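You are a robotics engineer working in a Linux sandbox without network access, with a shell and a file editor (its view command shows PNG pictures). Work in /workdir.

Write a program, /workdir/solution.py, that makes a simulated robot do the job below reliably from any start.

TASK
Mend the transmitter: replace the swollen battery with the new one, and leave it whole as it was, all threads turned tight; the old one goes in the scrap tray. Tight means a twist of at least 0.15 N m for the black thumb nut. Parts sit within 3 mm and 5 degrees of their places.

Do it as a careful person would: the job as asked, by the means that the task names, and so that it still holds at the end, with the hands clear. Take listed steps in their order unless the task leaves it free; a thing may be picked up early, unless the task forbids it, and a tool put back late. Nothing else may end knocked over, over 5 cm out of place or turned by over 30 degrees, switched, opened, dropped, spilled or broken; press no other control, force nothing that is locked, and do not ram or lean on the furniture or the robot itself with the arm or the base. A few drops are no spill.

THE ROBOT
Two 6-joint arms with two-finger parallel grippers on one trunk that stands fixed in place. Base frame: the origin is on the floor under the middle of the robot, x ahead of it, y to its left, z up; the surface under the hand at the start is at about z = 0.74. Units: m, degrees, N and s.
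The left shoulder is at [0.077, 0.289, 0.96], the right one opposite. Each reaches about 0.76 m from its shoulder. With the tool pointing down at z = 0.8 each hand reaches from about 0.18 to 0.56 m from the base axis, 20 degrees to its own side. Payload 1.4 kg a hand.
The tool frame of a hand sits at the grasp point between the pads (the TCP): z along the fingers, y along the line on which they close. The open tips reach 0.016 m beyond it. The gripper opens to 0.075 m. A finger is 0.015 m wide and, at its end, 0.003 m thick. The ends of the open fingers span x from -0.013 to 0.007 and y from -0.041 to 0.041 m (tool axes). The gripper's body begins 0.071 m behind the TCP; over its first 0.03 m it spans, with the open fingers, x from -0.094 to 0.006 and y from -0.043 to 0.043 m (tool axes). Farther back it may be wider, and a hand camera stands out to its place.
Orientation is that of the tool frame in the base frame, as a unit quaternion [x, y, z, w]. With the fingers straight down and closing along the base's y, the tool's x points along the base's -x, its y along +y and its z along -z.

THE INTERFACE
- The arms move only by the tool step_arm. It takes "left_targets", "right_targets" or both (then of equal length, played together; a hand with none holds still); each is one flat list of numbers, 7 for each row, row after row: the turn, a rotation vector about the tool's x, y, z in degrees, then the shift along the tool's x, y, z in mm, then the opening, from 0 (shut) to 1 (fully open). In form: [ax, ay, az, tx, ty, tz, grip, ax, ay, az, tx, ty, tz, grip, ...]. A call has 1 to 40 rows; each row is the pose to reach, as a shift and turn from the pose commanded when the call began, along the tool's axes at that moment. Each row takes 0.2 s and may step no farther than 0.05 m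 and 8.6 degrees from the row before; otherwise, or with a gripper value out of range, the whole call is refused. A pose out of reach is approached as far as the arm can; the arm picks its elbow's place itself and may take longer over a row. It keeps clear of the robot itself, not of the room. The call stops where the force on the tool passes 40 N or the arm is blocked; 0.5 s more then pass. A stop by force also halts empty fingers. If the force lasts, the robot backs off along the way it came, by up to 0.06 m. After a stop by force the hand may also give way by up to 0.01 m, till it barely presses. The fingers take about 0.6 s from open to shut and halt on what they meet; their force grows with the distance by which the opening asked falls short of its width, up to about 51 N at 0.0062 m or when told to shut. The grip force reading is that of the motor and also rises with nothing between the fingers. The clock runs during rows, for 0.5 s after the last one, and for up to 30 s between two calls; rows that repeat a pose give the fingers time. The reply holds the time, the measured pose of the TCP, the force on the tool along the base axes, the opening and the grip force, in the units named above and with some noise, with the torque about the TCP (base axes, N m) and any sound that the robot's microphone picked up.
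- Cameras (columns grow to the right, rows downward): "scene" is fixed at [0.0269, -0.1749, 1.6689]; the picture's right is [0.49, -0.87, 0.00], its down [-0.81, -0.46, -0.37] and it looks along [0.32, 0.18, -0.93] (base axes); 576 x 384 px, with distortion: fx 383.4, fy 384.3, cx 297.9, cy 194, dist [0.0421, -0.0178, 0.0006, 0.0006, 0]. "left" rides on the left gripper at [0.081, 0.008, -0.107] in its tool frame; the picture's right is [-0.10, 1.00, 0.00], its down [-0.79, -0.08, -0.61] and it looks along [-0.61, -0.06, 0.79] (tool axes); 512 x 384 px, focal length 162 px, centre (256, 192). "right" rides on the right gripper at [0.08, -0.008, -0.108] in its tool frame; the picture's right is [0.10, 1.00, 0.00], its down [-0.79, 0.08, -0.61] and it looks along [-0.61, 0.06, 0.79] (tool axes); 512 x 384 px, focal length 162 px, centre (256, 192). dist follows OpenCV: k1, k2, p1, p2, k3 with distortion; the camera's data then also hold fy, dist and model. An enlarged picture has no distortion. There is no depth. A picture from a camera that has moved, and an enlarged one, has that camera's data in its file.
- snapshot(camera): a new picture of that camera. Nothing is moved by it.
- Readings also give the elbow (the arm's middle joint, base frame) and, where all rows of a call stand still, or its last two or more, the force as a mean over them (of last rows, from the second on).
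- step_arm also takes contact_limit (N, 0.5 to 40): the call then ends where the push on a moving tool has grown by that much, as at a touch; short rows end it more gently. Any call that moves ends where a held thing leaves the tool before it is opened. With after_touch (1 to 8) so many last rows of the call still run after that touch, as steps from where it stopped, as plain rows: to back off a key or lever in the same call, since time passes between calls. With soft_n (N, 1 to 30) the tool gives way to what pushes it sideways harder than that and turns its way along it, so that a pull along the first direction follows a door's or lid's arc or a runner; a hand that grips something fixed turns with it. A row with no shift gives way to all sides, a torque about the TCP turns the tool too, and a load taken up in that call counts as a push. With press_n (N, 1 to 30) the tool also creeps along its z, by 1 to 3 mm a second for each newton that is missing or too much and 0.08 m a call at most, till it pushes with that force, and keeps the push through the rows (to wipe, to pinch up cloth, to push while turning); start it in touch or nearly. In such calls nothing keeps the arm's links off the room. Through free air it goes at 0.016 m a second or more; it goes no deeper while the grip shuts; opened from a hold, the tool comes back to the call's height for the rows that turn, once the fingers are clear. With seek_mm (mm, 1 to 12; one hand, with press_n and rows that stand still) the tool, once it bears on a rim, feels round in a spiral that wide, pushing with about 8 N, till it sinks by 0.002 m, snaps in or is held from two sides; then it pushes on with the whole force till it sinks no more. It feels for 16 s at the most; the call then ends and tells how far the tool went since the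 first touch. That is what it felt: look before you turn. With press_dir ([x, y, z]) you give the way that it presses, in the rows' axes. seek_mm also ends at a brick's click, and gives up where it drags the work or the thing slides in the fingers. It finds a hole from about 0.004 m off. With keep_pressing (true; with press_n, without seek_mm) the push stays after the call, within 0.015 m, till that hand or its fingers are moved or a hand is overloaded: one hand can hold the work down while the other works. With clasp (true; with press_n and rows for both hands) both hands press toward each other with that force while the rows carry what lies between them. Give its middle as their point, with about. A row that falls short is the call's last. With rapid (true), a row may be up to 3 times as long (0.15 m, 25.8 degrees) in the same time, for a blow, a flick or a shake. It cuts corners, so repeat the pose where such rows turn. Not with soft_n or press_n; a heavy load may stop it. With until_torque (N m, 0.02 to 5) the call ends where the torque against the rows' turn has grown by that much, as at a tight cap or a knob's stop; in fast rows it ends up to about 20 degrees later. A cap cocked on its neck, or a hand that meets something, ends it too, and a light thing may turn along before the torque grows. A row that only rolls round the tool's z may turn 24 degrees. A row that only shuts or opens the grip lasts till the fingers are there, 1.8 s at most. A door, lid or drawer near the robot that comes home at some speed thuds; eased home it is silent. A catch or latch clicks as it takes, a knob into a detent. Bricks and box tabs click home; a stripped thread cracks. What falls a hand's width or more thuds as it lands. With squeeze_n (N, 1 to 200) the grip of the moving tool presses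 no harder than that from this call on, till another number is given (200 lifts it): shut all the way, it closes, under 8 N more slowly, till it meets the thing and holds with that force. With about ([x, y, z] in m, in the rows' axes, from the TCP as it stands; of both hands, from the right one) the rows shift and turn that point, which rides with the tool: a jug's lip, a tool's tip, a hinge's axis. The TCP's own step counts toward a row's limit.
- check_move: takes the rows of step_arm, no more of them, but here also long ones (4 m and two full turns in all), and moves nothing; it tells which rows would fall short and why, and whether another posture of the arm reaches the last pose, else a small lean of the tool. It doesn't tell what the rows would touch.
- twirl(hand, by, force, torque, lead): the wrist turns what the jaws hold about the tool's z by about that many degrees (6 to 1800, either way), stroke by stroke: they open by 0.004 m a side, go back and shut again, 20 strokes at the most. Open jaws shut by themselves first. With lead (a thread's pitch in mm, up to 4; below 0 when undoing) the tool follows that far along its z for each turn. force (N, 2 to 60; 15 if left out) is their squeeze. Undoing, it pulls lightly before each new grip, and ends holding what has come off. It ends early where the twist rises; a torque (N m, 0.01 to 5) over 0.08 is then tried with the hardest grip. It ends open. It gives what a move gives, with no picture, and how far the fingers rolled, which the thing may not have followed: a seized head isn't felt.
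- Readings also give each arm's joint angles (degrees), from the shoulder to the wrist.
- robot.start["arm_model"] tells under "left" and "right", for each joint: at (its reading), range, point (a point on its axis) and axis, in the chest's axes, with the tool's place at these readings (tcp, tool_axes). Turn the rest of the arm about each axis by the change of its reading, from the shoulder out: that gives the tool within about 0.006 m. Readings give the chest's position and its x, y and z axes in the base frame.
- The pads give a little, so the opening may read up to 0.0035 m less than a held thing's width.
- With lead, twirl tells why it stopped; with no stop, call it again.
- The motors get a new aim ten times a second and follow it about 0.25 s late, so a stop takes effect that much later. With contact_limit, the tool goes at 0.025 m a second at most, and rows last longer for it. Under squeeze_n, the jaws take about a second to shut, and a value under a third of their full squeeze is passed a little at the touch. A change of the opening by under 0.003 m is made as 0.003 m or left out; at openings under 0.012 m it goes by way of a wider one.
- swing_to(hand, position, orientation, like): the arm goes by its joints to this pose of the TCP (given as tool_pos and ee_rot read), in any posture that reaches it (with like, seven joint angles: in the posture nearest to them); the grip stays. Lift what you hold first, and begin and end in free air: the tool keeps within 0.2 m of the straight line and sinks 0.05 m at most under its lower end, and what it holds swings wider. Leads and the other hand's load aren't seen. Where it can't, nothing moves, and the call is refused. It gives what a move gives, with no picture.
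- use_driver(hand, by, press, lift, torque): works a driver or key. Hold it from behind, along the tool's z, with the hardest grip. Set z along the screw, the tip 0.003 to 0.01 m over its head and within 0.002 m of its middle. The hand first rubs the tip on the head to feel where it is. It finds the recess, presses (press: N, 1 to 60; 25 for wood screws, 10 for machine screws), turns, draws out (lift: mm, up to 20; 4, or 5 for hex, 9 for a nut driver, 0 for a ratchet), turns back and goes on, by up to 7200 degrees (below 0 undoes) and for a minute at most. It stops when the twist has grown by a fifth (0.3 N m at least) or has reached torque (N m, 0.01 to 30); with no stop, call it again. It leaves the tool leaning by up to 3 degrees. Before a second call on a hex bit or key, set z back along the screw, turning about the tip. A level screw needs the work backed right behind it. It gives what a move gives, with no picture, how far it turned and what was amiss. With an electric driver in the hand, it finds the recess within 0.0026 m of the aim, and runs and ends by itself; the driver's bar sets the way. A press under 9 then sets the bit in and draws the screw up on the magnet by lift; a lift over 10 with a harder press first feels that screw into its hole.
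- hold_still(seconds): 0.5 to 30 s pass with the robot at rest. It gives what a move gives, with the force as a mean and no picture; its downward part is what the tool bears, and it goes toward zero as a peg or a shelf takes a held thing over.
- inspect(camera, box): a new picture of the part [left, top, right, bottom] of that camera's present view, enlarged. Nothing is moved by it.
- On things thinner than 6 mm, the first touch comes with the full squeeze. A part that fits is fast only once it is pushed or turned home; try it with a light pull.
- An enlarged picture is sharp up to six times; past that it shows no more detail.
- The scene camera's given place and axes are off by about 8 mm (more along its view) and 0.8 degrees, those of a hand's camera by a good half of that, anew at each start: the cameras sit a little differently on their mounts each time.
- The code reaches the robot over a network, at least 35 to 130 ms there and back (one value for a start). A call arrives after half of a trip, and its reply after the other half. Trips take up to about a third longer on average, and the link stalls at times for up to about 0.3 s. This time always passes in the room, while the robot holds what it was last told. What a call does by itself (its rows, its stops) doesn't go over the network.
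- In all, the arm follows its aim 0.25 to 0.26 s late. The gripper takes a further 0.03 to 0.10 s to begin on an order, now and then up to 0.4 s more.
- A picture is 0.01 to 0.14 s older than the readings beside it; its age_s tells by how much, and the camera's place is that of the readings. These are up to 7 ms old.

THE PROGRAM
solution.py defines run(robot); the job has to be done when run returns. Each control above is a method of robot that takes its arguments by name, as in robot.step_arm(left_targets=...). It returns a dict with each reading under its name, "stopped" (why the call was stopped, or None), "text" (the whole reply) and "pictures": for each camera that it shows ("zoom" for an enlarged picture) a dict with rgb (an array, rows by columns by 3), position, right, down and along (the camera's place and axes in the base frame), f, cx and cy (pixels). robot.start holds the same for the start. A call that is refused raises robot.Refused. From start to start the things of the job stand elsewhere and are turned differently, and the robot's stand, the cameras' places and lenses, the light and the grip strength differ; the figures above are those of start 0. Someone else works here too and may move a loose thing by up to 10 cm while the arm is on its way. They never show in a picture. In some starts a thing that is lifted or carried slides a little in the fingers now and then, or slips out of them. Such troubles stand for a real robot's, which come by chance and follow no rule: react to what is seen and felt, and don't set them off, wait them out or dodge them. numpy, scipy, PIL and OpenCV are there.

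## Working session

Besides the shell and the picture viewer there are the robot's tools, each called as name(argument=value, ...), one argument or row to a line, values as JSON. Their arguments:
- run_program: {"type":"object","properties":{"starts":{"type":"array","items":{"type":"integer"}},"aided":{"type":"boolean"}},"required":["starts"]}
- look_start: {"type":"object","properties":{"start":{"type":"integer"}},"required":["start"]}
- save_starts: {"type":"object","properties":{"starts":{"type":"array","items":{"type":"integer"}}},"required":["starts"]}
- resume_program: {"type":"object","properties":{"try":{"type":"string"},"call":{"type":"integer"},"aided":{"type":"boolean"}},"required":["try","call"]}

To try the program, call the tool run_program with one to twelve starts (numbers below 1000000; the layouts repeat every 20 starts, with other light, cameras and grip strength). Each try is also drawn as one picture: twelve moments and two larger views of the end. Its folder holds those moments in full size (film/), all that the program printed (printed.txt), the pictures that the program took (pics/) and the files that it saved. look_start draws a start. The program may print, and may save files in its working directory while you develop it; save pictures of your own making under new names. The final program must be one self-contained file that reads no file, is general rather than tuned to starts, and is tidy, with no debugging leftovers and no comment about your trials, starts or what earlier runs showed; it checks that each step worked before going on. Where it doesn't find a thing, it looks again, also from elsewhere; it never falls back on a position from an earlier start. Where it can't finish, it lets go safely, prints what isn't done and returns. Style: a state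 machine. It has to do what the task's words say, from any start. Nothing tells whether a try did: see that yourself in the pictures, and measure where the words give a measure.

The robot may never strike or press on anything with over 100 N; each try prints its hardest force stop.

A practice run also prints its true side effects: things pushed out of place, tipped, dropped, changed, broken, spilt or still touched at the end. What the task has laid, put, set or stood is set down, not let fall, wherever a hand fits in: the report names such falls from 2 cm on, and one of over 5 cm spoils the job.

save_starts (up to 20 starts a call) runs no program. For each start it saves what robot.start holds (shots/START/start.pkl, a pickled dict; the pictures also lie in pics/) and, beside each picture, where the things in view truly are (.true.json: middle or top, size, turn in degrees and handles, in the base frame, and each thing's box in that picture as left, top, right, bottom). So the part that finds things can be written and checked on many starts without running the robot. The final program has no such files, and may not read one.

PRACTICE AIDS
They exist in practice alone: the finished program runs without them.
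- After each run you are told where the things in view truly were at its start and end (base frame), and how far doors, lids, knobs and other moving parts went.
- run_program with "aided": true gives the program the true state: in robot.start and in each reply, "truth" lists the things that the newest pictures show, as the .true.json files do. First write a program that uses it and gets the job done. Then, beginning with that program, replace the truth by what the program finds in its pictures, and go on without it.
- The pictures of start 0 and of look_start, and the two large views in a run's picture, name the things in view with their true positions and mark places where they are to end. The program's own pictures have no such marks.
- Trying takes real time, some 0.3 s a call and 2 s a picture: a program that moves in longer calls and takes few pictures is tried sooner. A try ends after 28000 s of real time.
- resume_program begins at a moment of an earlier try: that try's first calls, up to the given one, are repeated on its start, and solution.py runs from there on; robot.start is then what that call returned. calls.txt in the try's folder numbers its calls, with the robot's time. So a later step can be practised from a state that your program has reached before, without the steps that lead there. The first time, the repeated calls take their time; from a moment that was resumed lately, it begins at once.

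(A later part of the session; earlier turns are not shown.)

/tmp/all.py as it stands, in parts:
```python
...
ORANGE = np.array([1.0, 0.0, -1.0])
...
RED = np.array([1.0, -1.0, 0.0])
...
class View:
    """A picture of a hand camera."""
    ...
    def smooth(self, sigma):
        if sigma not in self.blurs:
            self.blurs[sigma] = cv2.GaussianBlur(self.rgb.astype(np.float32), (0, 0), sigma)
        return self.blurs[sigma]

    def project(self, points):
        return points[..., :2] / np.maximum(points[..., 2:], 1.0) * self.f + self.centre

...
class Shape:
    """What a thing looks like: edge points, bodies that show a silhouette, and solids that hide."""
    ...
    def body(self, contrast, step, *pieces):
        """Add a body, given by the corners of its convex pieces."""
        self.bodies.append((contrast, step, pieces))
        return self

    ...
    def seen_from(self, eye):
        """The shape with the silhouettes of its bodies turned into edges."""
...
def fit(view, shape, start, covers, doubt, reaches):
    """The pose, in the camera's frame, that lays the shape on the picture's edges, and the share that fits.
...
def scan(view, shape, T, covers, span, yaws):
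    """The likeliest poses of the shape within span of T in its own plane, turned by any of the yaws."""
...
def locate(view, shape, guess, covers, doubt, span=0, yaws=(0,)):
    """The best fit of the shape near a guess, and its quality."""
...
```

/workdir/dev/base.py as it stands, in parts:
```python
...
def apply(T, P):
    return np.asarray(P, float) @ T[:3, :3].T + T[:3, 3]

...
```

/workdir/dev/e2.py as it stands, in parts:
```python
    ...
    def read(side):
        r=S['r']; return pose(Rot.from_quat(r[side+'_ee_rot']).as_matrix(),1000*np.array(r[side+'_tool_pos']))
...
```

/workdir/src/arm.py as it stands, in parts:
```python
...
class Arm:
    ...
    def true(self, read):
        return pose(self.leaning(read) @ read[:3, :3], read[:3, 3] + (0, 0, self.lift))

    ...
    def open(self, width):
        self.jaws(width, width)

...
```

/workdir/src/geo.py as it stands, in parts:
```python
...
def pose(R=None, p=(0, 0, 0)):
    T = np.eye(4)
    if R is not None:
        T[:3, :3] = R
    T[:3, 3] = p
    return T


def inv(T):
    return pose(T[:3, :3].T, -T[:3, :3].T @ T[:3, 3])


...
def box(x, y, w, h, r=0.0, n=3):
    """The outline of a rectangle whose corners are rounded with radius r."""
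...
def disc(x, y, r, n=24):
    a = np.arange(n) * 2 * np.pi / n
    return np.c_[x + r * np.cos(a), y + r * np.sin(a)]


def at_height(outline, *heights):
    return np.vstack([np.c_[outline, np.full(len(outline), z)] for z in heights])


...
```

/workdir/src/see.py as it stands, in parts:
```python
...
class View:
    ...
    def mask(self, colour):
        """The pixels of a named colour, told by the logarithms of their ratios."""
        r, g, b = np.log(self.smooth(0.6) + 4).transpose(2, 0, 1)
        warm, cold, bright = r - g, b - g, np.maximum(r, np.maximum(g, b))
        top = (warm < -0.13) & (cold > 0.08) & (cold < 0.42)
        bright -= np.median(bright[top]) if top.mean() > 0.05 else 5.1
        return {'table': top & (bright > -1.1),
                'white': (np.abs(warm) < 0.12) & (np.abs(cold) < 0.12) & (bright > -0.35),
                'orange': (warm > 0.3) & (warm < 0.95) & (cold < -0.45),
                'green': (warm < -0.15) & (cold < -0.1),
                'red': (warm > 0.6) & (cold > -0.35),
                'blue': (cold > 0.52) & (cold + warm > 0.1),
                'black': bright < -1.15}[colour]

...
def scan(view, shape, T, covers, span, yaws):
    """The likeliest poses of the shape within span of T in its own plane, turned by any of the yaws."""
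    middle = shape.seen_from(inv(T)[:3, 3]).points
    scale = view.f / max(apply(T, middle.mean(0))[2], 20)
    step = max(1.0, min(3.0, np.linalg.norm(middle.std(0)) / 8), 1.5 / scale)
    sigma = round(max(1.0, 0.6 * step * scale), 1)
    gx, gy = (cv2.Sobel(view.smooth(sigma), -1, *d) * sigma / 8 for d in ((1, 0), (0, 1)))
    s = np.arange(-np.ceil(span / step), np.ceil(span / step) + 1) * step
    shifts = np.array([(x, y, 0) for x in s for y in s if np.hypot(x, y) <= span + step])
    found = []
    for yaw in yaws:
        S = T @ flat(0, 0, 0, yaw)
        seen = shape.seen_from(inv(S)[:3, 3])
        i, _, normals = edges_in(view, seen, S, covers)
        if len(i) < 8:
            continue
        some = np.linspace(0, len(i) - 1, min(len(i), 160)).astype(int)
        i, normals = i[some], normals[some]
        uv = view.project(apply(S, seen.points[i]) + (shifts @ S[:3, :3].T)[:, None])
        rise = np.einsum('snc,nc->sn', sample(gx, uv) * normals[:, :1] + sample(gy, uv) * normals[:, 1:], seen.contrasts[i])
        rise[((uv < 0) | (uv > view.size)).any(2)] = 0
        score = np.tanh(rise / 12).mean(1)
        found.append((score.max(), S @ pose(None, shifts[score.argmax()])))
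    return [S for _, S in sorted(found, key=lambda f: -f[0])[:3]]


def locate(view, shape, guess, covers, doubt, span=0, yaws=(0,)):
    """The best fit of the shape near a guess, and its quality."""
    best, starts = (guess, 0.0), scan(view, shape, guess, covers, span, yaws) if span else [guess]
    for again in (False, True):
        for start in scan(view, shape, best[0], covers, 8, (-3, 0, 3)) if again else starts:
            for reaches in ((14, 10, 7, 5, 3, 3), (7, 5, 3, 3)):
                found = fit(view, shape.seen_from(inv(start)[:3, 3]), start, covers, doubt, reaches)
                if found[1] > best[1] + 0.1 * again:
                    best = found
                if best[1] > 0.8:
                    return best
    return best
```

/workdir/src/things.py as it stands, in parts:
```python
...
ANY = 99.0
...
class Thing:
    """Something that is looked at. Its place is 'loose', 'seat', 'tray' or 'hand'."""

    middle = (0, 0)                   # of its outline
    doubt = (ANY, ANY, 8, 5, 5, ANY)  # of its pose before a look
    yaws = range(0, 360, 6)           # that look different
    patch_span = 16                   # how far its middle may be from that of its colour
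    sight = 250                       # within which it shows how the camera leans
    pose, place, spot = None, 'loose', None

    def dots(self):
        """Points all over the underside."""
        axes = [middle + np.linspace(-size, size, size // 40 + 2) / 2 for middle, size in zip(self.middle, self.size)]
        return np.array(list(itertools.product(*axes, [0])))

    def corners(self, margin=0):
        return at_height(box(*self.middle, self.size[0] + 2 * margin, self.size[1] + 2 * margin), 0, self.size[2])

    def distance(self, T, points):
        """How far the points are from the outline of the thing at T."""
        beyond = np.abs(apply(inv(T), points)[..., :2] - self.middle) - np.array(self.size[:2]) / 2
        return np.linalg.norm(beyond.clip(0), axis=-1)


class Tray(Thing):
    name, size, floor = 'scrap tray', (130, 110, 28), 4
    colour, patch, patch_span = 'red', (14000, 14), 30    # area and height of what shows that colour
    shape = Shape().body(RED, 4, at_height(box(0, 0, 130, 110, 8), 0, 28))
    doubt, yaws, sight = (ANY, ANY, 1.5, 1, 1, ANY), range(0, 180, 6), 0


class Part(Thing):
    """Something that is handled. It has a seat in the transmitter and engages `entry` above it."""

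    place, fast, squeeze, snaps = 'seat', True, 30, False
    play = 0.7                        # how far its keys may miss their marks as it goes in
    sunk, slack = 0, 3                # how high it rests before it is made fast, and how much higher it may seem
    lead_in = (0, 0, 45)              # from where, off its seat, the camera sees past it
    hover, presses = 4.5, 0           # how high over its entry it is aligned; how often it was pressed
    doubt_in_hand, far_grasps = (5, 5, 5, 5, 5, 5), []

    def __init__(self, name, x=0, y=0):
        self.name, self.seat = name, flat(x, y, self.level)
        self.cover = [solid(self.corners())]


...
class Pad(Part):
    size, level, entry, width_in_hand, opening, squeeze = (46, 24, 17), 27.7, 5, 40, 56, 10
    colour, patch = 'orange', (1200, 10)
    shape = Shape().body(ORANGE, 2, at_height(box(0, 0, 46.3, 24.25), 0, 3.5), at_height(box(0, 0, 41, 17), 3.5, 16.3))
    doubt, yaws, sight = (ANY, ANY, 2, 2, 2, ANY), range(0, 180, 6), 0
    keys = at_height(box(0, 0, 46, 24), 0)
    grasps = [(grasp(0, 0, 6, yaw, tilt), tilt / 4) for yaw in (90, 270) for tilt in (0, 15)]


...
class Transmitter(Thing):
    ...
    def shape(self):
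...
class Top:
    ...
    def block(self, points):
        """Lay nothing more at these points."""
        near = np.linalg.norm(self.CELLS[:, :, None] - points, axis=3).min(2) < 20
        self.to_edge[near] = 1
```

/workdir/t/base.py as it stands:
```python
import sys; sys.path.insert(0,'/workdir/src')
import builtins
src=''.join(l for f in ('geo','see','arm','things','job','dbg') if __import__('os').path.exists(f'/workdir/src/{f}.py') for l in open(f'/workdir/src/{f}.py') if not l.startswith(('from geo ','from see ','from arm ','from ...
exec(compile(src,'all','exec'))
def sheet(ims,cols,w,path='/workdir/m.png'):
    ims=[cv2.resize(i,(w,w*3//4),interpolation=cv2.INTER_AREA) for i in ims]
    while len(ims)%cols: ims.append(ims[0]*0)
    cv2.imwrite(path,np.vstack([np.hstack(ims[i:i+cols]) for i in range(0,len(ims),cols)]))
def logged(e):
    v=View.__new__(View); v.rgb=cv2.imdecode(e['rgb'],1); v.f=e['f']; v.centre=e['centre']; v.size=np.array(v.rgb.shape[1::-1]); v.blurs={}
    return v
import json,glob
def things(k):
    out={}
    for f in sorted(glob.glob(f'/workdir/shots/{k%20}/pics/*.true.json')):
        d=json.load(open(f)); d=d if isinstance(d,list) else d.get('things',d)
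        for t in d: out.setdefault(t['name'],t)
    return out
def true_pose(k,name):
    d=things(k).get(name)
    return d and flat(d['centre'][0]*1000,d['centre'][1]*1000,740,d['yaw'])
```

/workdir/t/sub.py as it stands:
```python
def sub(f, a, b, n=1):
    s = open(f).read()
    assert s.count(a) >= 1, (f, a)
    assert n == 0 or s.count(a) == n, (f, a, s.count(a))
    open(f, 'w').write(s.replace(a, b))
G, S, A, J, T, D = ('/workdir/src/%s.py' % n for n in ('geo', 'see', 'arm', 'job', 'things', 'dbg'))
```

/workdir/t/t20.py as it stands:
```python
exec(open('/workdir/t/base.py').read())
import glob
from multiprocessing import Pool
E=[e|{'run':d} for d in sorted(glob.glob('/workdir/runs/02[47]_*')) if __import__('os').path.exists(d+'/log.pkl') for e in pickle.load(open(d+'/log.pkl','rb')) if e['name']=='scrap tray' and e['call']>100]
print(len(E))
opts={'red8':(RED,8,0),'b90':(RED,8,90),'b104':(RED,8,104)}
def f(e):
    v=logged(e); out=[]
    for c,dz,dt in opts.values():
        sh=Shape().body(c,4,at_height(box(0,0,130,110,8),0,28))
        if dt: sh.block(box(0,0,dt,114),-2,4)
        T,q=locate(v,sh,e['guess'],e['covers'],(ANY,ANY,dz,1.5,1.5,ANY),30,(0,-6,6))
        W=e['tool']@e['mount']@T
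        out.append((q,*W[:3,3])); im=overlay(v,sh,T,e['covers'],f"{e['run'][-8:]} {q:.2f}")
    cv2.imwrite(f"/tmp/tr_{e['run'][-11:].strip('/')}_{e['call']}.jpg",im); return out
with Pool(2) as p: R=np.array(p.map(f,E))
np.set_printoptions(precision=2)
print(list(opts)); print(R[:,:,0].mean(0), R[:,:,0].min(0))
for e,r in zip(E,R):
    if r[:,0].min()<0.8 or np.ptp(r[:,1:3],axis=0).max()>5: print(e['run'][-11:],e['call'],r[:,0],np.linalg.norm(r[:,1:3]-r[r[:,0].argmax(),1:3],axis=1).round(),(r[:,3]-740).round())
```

View /workdir/m.png

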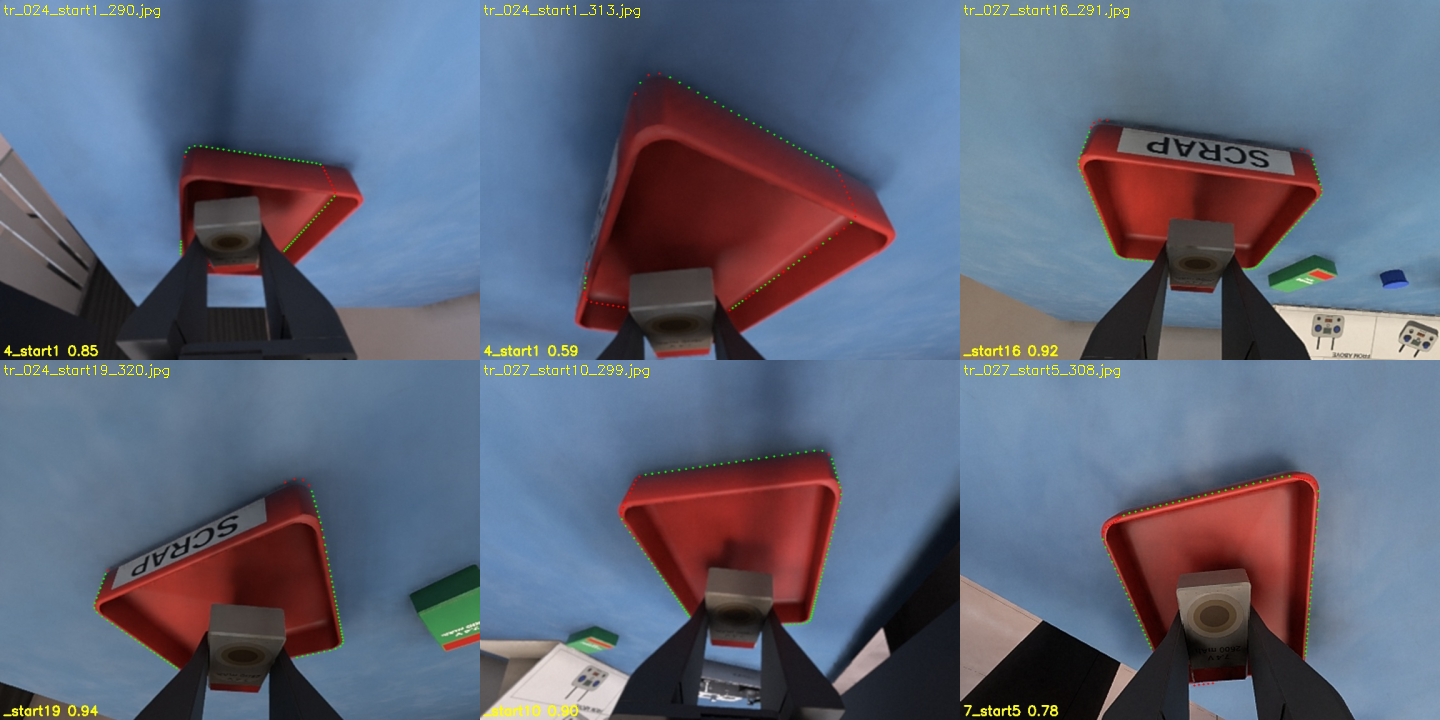

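```bash
cd /workdir && python3 - <<'E'
exec(open('t/sub.py').read())
sub(S,'''    best, starts = (guess, 0.0), scan(view, shape, guess, covers, span, yaws) if span else [guess]
    for again in (False, True):
        for start in scan(view, shape, best[0], covers, 8, (-3, 0, 3)) if again else starts:
            for reaches in ((14, 10, 7, 5, 3, 3), (7, 5, 3, 3)):
                found = fit(view, shape.seen_from(inv(start)[:3, 3]), start, covers, doubt, reaches)
                if found[1] > best[1] + 0.1 * again:
                    best = found
                if best[1] > 0.8:
                    return best
    return best''','''    best = guess, 0.0

    def starts():
        yield from scan(view, shape, guess, covers, span, yaws) if span else [guess]
        yield from scan(view, shape, best[0], covers, 8, (-3, 0, 3))
        for rise in (1.2, -1.2) if span else ():
            farther = 1 + rise * doubt[2] / min(guess[:3, 2] @ guess[:3, 3], -50)
            yield from scan(view, shape, pose(guess[:3, :3], farther * guess[:3, 3]), covers, span, yaws)[:2]

    for start in starts():
        for reaches in ((14, 10, 7, 5, 3, 3), (7, 5, 3, 3)):
            found = fit(view, shape.seen_from(inv(start)[:3, 3]), start, covers, doubt, reaches)
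            if found[1] > 1.05 * best[1]:
                best = found
            if best[1] > 0.8:
                return best
    return best''')
s=open('t/t20.py').read()
s=s.replace(s[s.index("opts="):s.index("def f(e)")],"opts={'red8':(RED,8,0),'b104':(RED,8,104),'gb':(np.array([0,2.2,-2.2]),8,0),'m':(np.array([0.3,1.5,-1.8]),8,0),'mb':(np.array([0.3,1.5,-1.8]),8,104)}\n")
open('t/t20.py','w').write(s)
E
OMP_NUM_THREADS=1 python3 t/t20.py
```

```text
25
['red8', 'b104', 'gb', 'm', 'mb']
[0.88 0.92 0.86 0.87 0.91] [0.73 0.77 0.74 0.74 0.73]
/024_start0 274 [0.93 0.93 0.76 0.89 0.89] [0. 0. 0. 0. 0.] [-3. -3. -3. -3. -3.]
/024_start1 290 [0.8  0.85 0.9  0.83 0.87] [13. 14.  0.  4.  0.] [ -9. -11.   7.  10.   8.]
/024_start1 313 [0.8  0.77 0.74 0.75 0.73] [ 0. 13.  1.  0. 18.] [ 7. -1.  7.  7. -4.]
024_start19 320 [0.73 0.94 0.82 0.83 0.94] [1. 0. 2. 2. 0.] [-7. -7. -8. -7. -7.]
027_start10 299 [0.9  0.9  0.78 0.9  0.9 ] [0. 0. 1. 0. 0.] [-8. -8. -9. -9. -9.]
/027_start2 302 [0.8  0.95 0.89 0.89 0.94] [2. 0. 0. 0. 0.] [-5. -4. -5. -4. -4.]
/027_start3 321 [0.9  0.96 0.81 0.8  0.92] [1. 0. 2. 4. 0.] [ 8.  8.  7. 10.  8.]
/027_start3 324 [0.97 1.   0.77 0.74 0.96] [0. 0. 3. 4. 0.] [10. 10.  9.  9.  9.]
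/027_start3 351 [0.94 0.94 0.78 0.89 0.89] [0. 0. 0. 0. 0.] [-2. -2. -3. -2. -2.]
/027_start5 308 [0.77 0.77 0.8  0.76 0.76] [1. 1. 0. 0. 0.] [2. 2. 2. 2. 2.]
/027_start7 297 [0.84 0.85 0.79 0.81 0.87] [1. 0. 2. 2. 0.] [3. 3. 2. 2. 3.]
```

```bash
cd /workdir && cat > t/t21.py <<'E'
exec(open('/workdir/t/base.py').read())
import glob,os
L=[e|{'run':d} for d in sorted(glob.glob('/workdir/runs/02[47]_*')) if os.path.exists(d+'/log.pkl') for e in pickle.load(open(d+'/log.pkl','rb')) if e['name']=='key pad' or (e['name']=='scrap tray' and e['call']<100)]
np.set_printoptions(precision=2)
E=[e for e in L if e['name']=='scrap tray']
sh=Shape().body(np.array([0,2.2,-2.2]),4,at_height(box(0,0,130,110,8),0,28))
r=[]
for e in E:
    T,q=locate(logged(e),sh,e['guess'],e['covers'],(ANY,ANY,15,1.5,1.5,ANY),30,range(0,180,6))
    r.append((e['quality'],q,np.linalg.norm((T-e['T'])[:3,3])))
print(np.array(r).T)
E=[e for e in L if e['name']=='key pad']; V=[logged(e) for e in E]
for w,h,z,r in ((41,17,16.3,0),(41,17,15.3,0),(41,15,16.3,0),(40,15,16.3,0),(40,15,15.3,1),(41,16,15.5,1),(40,14,16,0)):
    sh=Shape().body(ORANGE, 2, at_height(box(0, 0, 46.3, 24.25), 0, 3.5), at_height(box(0, 0, w, h,r), 3.5, z))
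    R=[locate(v,sh,e['guess'],e['covers'],(2,2,2,1,1,ANY),3) for v,e in zip(V,E)]
    print(w,h,z,r,np.array([q for T,q in R]),np.mean([(inv(e['guess'])@T)[:3,3] for (T,q),e in zip(R,E)],0))
E
OMP_NUM_THREADS=1 python3 t/t21.py
```

```text
[[ 0.96  1.    0.86  0.98  0.97  0.93  0.86  0.97  1.    0.9   0.77  0.79  0.8   0.78  0.71  0.87  0.96  0.98  0.86  0.94  0.96  0.87  0.88  0.94  0.99  0.87  0.8   0.86  1.    0.82  0.93  0.86  0.96  0.97  0.92  0.94
   0.99  0.98  0.81  0.79  0.8   0.79  0.91  0.89  0.85  0.89  0.88  0.94]
 [ 0.87  0.87  0.95  0.84  0.96  0.92  0.87  0.94  0.78  0.82  0.89  0.66  0.85  0.9   0.68  0.93  0.92  0.93  0.82  0.92  0.85  0.87  0.74  0.89  0.79  0.91  0.91  0.83  0.59  0.82  0.89  0.9   0.76  0.93  0.86  0.91
   0.86  0.97  0.91  0.78  0.9   0.37  0.73  0.86  0.85  0.81  0.91  0.77]
 [ 1.73  2.81 12.08  2.25  2.15  0.97  3.69  1.96  2.04  1.11  1.48 27.94  2.    0.95 22.94  0.63  4.01  1.29  0.63  2.11  3.47 11.2   5.38  1.86  3.78 11.76  3.51 23.41 41.77  0.94  1.27  3.35 25.18 12.18  2.06  1.78
   2.29  1.44  2.77  4.69  0.67 15.18 14.48  5.57  3.76  3.19  9.34 40.01]]
41 17 16.3 0 [0.88 0.63 0.91 0.9  0.92 0.89 0.92 0.92 0.67 0.62 0.92 0.96] [-0.25  0.38 -1.  ]
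41 17 15.3 0 [0.86 0.64 0.91 0.92 0.9  0.89 0.92 0.92 0.64 0.64 0.92 0.96] [-0.23  0.34 -0.68]
41 15 16.3 0 [0.87 0.71 0.91 0.92 0.92 0.89 0.92 0.92 0.88 0.85 0.92 0.96] [-0.19  0.21 -0.86]
40 15 16.3 0 [0.85 0.92 0.91 0.92 0.91 0.89 0.92 0.92 0.86 0.86 0.92 0.96] [-0.19  0.2  -0.66]
40 15 15.3 1 [0.85 0.87 0.91 0.92 0.91 0.89 0.92 0.92 0.85 0.87 0.92 0.96] [-0.22  0.16 -0.5 ]
41 16 15.5 1 [0.85 0.64 0.92 0.92 0.92 0.89 0.92 0.92 0.79 0.88 0.92 0.96] [-0.24  0.26 -0.98]
40 14 16 0 [0.85 0.81 0.91 0.92 0.91 0.89 0.92 0.92 0.85 0.87 0.92 0.96] [-0.21  0.15 -0.45]
```

```bash
cd /workdir && python3 - <<'E'
s=open('t/t21.py').read()
s=s[:s.index("E=[e for e in L if e['name']=='key pad']")].replace("np.array([0,2.2,-2.2])","np.array([0.3,1.5,-1.8])").replace("print(np.array(r).T)","r=np.array(r);print(np.sort(r[:,1])[:8],np.sort(r[:,2])[-10:])")
open('/tmp/c.py','w').write(s)
E
OMP_NUM_THREADS=1 python3 /tmp/c.py
cat > /tmp/b.py <<'E'
exec(open('/workdir/t/base.py').read())
import glob,os
def V(f):
    v=View.__new__(View); v.rgb=cv2.imread(f)[...,::-1].copy(); v.f=162; v.centre=np.array([255.5,191.5]); v.size=np.array([512,384]); v.blurs={}; return v
np.set_printoptions(precision=2)
for n,uv in ((588,(206,127)),(591,(233,53)),(593,(326,17)),(588,(337,133))):
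    v=V(f'/workdir/runs/027_start3/pics/{n}_left.png')
    r,g,b=np.log(v.smooth(.6)+4).transpose(2,0,1); warm,cold,bright=r-g,b-g,np.maximum(r,np.maximum(g,b))
    top = (warm < -0.13) & (cold > 0.08) & (cold < 0.42); bright-=np.median(bright[top])
    u,w=int(uv[0]*512/500)+3,int(uv[1]*512/500)
    print(warm[w,u],cold[w,u],bright[w,u],'table',np.percentile(warm[top],(1,50,99)),np.percentile(bright[top],(0.2,1,50,99)))
# nut tops in all logs
R=[]
for d in sorted(glob.glob('/workdir/runs/027_*')):
    for e in pickle.load(open(d+'/log.pkl','rb')):
        if e['name']=='thumb nut' and e['quality']>0.8 and abs((e['tool']@e['mount']@e['T'])[2,3]-740)<8:
            v=logged(e); uv=v.project(apply(e['T'],np.array([[7,0,14],[-7,0,14],[0,7,14],[0,-7,14.]]))).astype(int); tb=v.project(apply(e['T'],at_height(disc(0,0,24),0))).astype(int).clip(0,v.size-1)
            r,g,b=np.log(v.smooth(3)+4).transpose(2,0,1); warm,cold,bright=r-g,b-g,np.maximum(r,np.maximum(g,b))
            R.append([np.median(x[uv[:,1],uv[:,0]]) for x in (warm,cold,bright)]+[np.median(x[tb[:,1],tb[:,0]]) for x in (warm,cold,bright)])
R=np.array(R); R[:,2]-=R[:,5]; print(len(R)); print(R[np.argsort(-R[:,2])[:14]]); print(R.min(0),R.max(0))
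E
python3 /tmp/b.py
```

```text
[0.43 0.57 0.66 0.67 0.76 0.78 0.8  0.81] [ 5.83  6.59  6.69  8.34 11.34 16.76 22.59 23.85 29.84 51.25]
-0.026411057 0.104727745 -0.90583134 table [-0.37 -0.31 -0.16] [-1.81 -1.63  0.    0.18]
-0.09650135 0.18047619 -0.9971032 table [-0.36 -0.31 -0.15] [-1.33 -0.9   0.    0.15]
-0.22732496 0.37136292 -1.9002967 table [-0.35 -0.29 -0.18] [-1.32 -0.7   0.    0.11]
-0.0088557005 0.27869296 -2.9518847 table [-0.37 -0.31 -0.16] [-1.81 -1.63  0.    0.18]
88
[[-0.09  0.19 -1.76 -0.3   0.25  4.8 ]
 [-0.03  0.15 -1.77 -0.26  0.21  4.61]
 [-0.09  0.18 -1.79 -0.3   0.26  4.88]
 [ 0.02  0.12 -1.9  -0.24  0.21  4.69]
 [ 0.    0.08 -1.91 -0.28  0.22  4.89]
 [ 0.03  0.12 -1.95 -0.24  0.21  4.59]
 [-0.09  0.17 -1.99 -0.31  0.26  4.83]
 [-0.08  0.18 -1.99 -0.31  0.27  4.95]
 [-0.01  0.13 -2.01 -0.31  0.26  5.03]
 [-0.03  0.16 -2.02 -0.26  0.23  4.58]
 [-0.04  0.16 -2.03 -0.26  0.23  4.65]
 [ 0.02  0.08 -2.07 -0.29  0.22  4.92]
 [ 0.08 -0.02 -2.09 -0.22  0.17  4.55]
 [-0.01  0.06 -2.09 -0.27  0.17  4.73]]
[-0.1  -0.02 -3.12 -0.34  0.16  4.53] [ 0.09  0.21 -1.76 -0.21  0.29  5.1 ]
```

```bash
cd /workdir && sed -n 1,30p src/geo.py && python3 - <<'E'
import json,glob
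d=json.load(open(glob.glob('/workdir/shots/0/pics/*scene*.true.json')[0]))
d=d if isinstance(d,list) else d.get('things',d)
for t in d: print({k:v for k,v in t.items() if k not in('box',)})
E
```

```text
"""Swap the battery of the transmitter.

Lengths are in mm, angles in degrees, poses are 4x4 matrices in the base frame. The frame of a
thing has its origin in the middle of its underside; on the transmitter, y points to the antennas.
The hand cameras measure every thing by fitting its edges. The job is the state machine in Job.
"""
import contextlib
import itertools

import cv2
import numpy as np
from scipy.spatial import ConvexHull
from scipy.spatial.transform import Rotation

TABLE = 740.0


class Trouble(Exception):
    """A step did not work."""


# ---------------------------------------------------------------- geometry

def pose(R=None, p=(0, 0, 0)):
    T = np.eye(4)
    if R is not None:
        T[:3, :3] = R
    T[:3, 3] = p
    return T

{'name': 'transmitter housing', 'centre': [0.392, 0.073, 0.766], 'size': [0.194, 0.205, 0.052], 'yaw': -52.0, 'tilt': 0, 'foot_top_z': [0.74, 0.792]}
{'name': 'screen board', 'centre': [0.362, 0.05, 0.774], 'size': [0.056, 0.117, 0.016], 'yaw': -52.0, 'tilt': 0, 'foot_top_z': [0.765, 0.782]}
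{'name': 'orange key pad', 'centre': [0.337, 0.03, 0.776], 'size': [0.046, 0.024, 0.017], 'yaw': -52.0, 'tilt': 0, 'foot_top_z': [0.767, 0.784]}
{'name': 'white face plate', 'centre': [0.362, 0.05, 0.785], 'size': [0.19, 0.13, 0.023], 'yaw': -52.0, 'tilt': 0, 'foot_top_z': [0.774, 0.797]}
{'name': 'new battery', 'centre': [0.463, -0.201, 0.749], 'size': [0.036, 0.07, 0.018], 'yaw': 60.0, 'tilt': 0, 'foot_top_z': [0.74, 0.758]}
{'name': 'black thumb nut', 'centre': [0.293, 0.074, 0.786], 'size': [0.023, 0.023, 0.014], 'yaw': -52.0, 'tilt': 0, 'foot_top_z': [0.779, 0.793]}
{'name': 'black thumb nut', 'centre': [0.369, -0.024, 0.786], 'size': [0.023, 0.023, 0.014], 'yaw': -52.0, 'tilt': 0, 'foot_top_z': [0.779, 0.793]}
{'name': 'blue stick knob', 'centre': [0.339, 0.105, 0.79], 'size': [0.025, 0.025, 0.018], 'yaw': -52.0, 'tilt': 0, 'foot_top_z': [0.781, 0.799]}
{'name': 'blue stick knob', 'centre': [0.411, 0.014, 0.79], 'size': [0.025, 0.025, 0.018], 'yaw': -52.0, 'tilt': 0, 'foot_top_z': [0.781, 0.799]}
{'name': 'scrap', 'top': [0.285, -0.22, 0.744], 'size': [0.124, 0.104], 'yaw': -90.0}
{'name': 'scrap tray', 'centre': [0.285, -0.22, 0.754], 'size': [0.13, 0.11, 0.028], 'yaw': -90.0, 'tilt': 0, 'foot_top_z': [0.74, 0.768]}
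{'name': 'leaflet', 'centre': [0.682, 0.009, 0.873], 'size': [0.42, 0.193, 0.265], 'yaw': -95.0, 'tilt': 0, 'foot_top_z': [0.74, 1.005]}
```

```bash
cd /workdir && cat > /tmp/b.py <<'E'
exec(open('/workdir/t/base.py').read())
import glob,os
ims=[]
for d in ('027_start3','027_start4','027_start5','027_start7'):
    a,eye,png,cov=None,None,None,None
    L=pickle.load(open(f'/workdir/runs/{d}/log.pkl','rb'))
    e=[e for e in L if e['name']=='transmitter' and e['quality']>0.8][0]
    v=logged(e); im=v.rgb[...,::-1].copy()
    for z,c in ((20,(0,0,255)),(30,(0,255,255))):
      for x in range(-80,81,20):
        for y in (65,100,140):
            cv2.circle(im,tuple(v.project(apply(e['T'],np.array([[x,y,z]],float)))[0].astype(int)),3,c,-1)
    ims.append(im)
sheet(ims,2,600)
E
python3 /tmp/b.py
```

```text
(no output)
```

View /workdir/m.png

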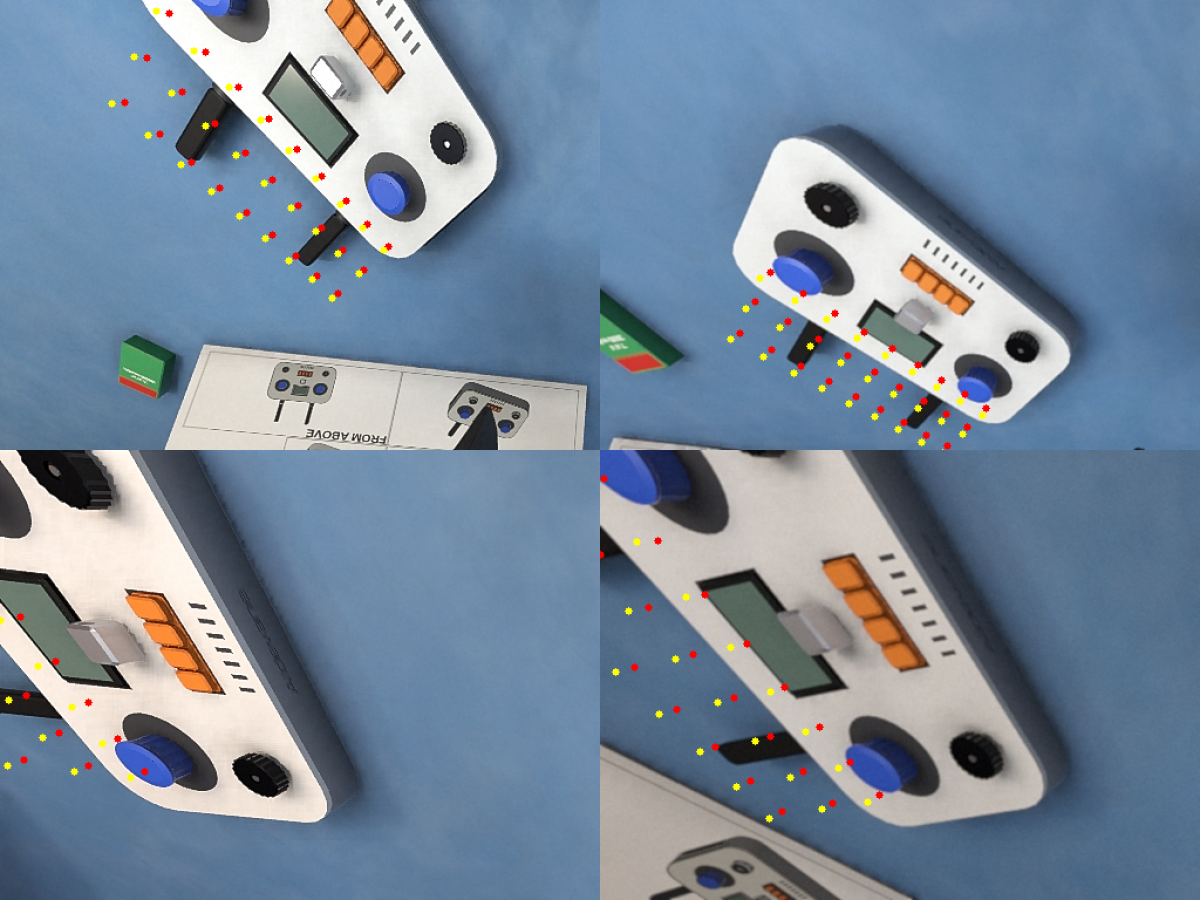

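```bash
cd /workdir && python3 - <<'E'
exec(open('t/sub.py').read())
# seeing
sub(S,"""                'black': bright < -1.15}[colour]""","""                'black': (bright < -1.15) | ((np.abs(warm) < 0.13) & (np.abs(cold) < 0.25) & (bright < -0.4))}[colour]""")
sub(S,"step = max(1.0, min(3.0, np.linalg.norm(middle.std(0)) / 8), 1.5 / scale)","step = max(1.0, min(3.0, np.linalg.norm(middle.std(0)) / 8), 1.5 / scale, span / 40)")
# things
sub(T,"""    shape = Shape().body(RED, 4, at_height(box(0, 0, 130, 110, 8), 0, 28))
    doubt, yaws, sight = (ANY, ANY, 1.5, 1, 1, ANY), range(0, 180, 6), 0""",
"""    shape = Shape().body(RED, 4, at_height(box(0, 0, 130, 110, 8), 0, 28)).block(box(0, 0, 104, 114), -2, 4)    # hides the label's edge
    doubt, yaws, sight = (ANY, ANY, 8, 1.5, 1.5, ANY), range(0, 180, 6), 0""")
sub(T,"at_height(box(0, 0, 41, 17), 3.5, 16.3)","at_height(box(0, 0, 40, 15, 1), 3.5, 15.3)")
sub(T,"""    pose, place, spot = None, 'loose', None

""","""    pose, place, spot = None, 'loose', None
    toppled, slants = False, []       # the ways in which it may lie askew on something

    def forms(self):
        \"\"\"The thing as it looks in each way that it may lie.\"\"\"
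        return [self]

""")
sub(T,"""    doubt_in_hand, far_grasps = (5, 5, 5, 5, 5, 5), []
""","""    doubt_in_hand, far_grasps = (5, 5, 5, 5, 5, 5), []
    slants = [(20, 0, 0), (-20, 0, 0), (0, 20, 0), (0, -20, 0)]
""")
E
grep -n "class Round" -A 26 src/things.py
```

```text
102:class Round(Part):
103-    doubt, yaws, sight = (ANY, ANY, 3, 1, 1, 0.1), (0,), 0
104-    keys = np.zeros((1, 3))
105-    grasps = [(grasp(0, 0, 0, yaw), 0) for yaw in range(0, 360, 30)]    # each with its cost
106-    doubt_in_hand, opening, play, hover = (1, 1, 1.5, 1, 1, 0.1), 38, 0.5, 3.5
107-
108-    def __init__(self, *arguments):
109-        super().__init__(*arguments)
110-        self.cover = [solid(piece) for piece in self.shape.bodies[0][2]]
111-
112-
113-class Knob(Round):
114-    size, level, entry, width_in_hand = (25, 25, 18), 41, 11, 23.5
115-    colour, patch = 'blue', (700, 12)
116-    shape = Shape().body(BLUE, 1.5, turned([(11.35, 0), (11.35, 15.5)]), turned([(12.5, 15.5), (12.5, 16.5), (9.5, 18)]))
117-    sunk, slack, snaps, ground, squeeze, forces = 1, 4, True, -2, 25, (8, 14, 20, 26)
118-
119-
120-class Nut(Round):
121-    size, level, entry, width_in_hand = (23, 23, 14), 39, 13, 21.2
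122-    colour, patch = 'black', (550, 9)
123-    shape = Shape().body(-LIGHT, 1.5, turned([(11.15, 3.8), (11.15, 13)]))
124-    sunk, slack, squeeze, full_turn, turned = 4.8, 3.5, 28, 2200, 0
125-
126-
127-class Plate(Part):
128-    size, level, entry, width_in_hand, opening, squeeze = (190, 130, 23), 34, 18, 15.3, 30, 200
```

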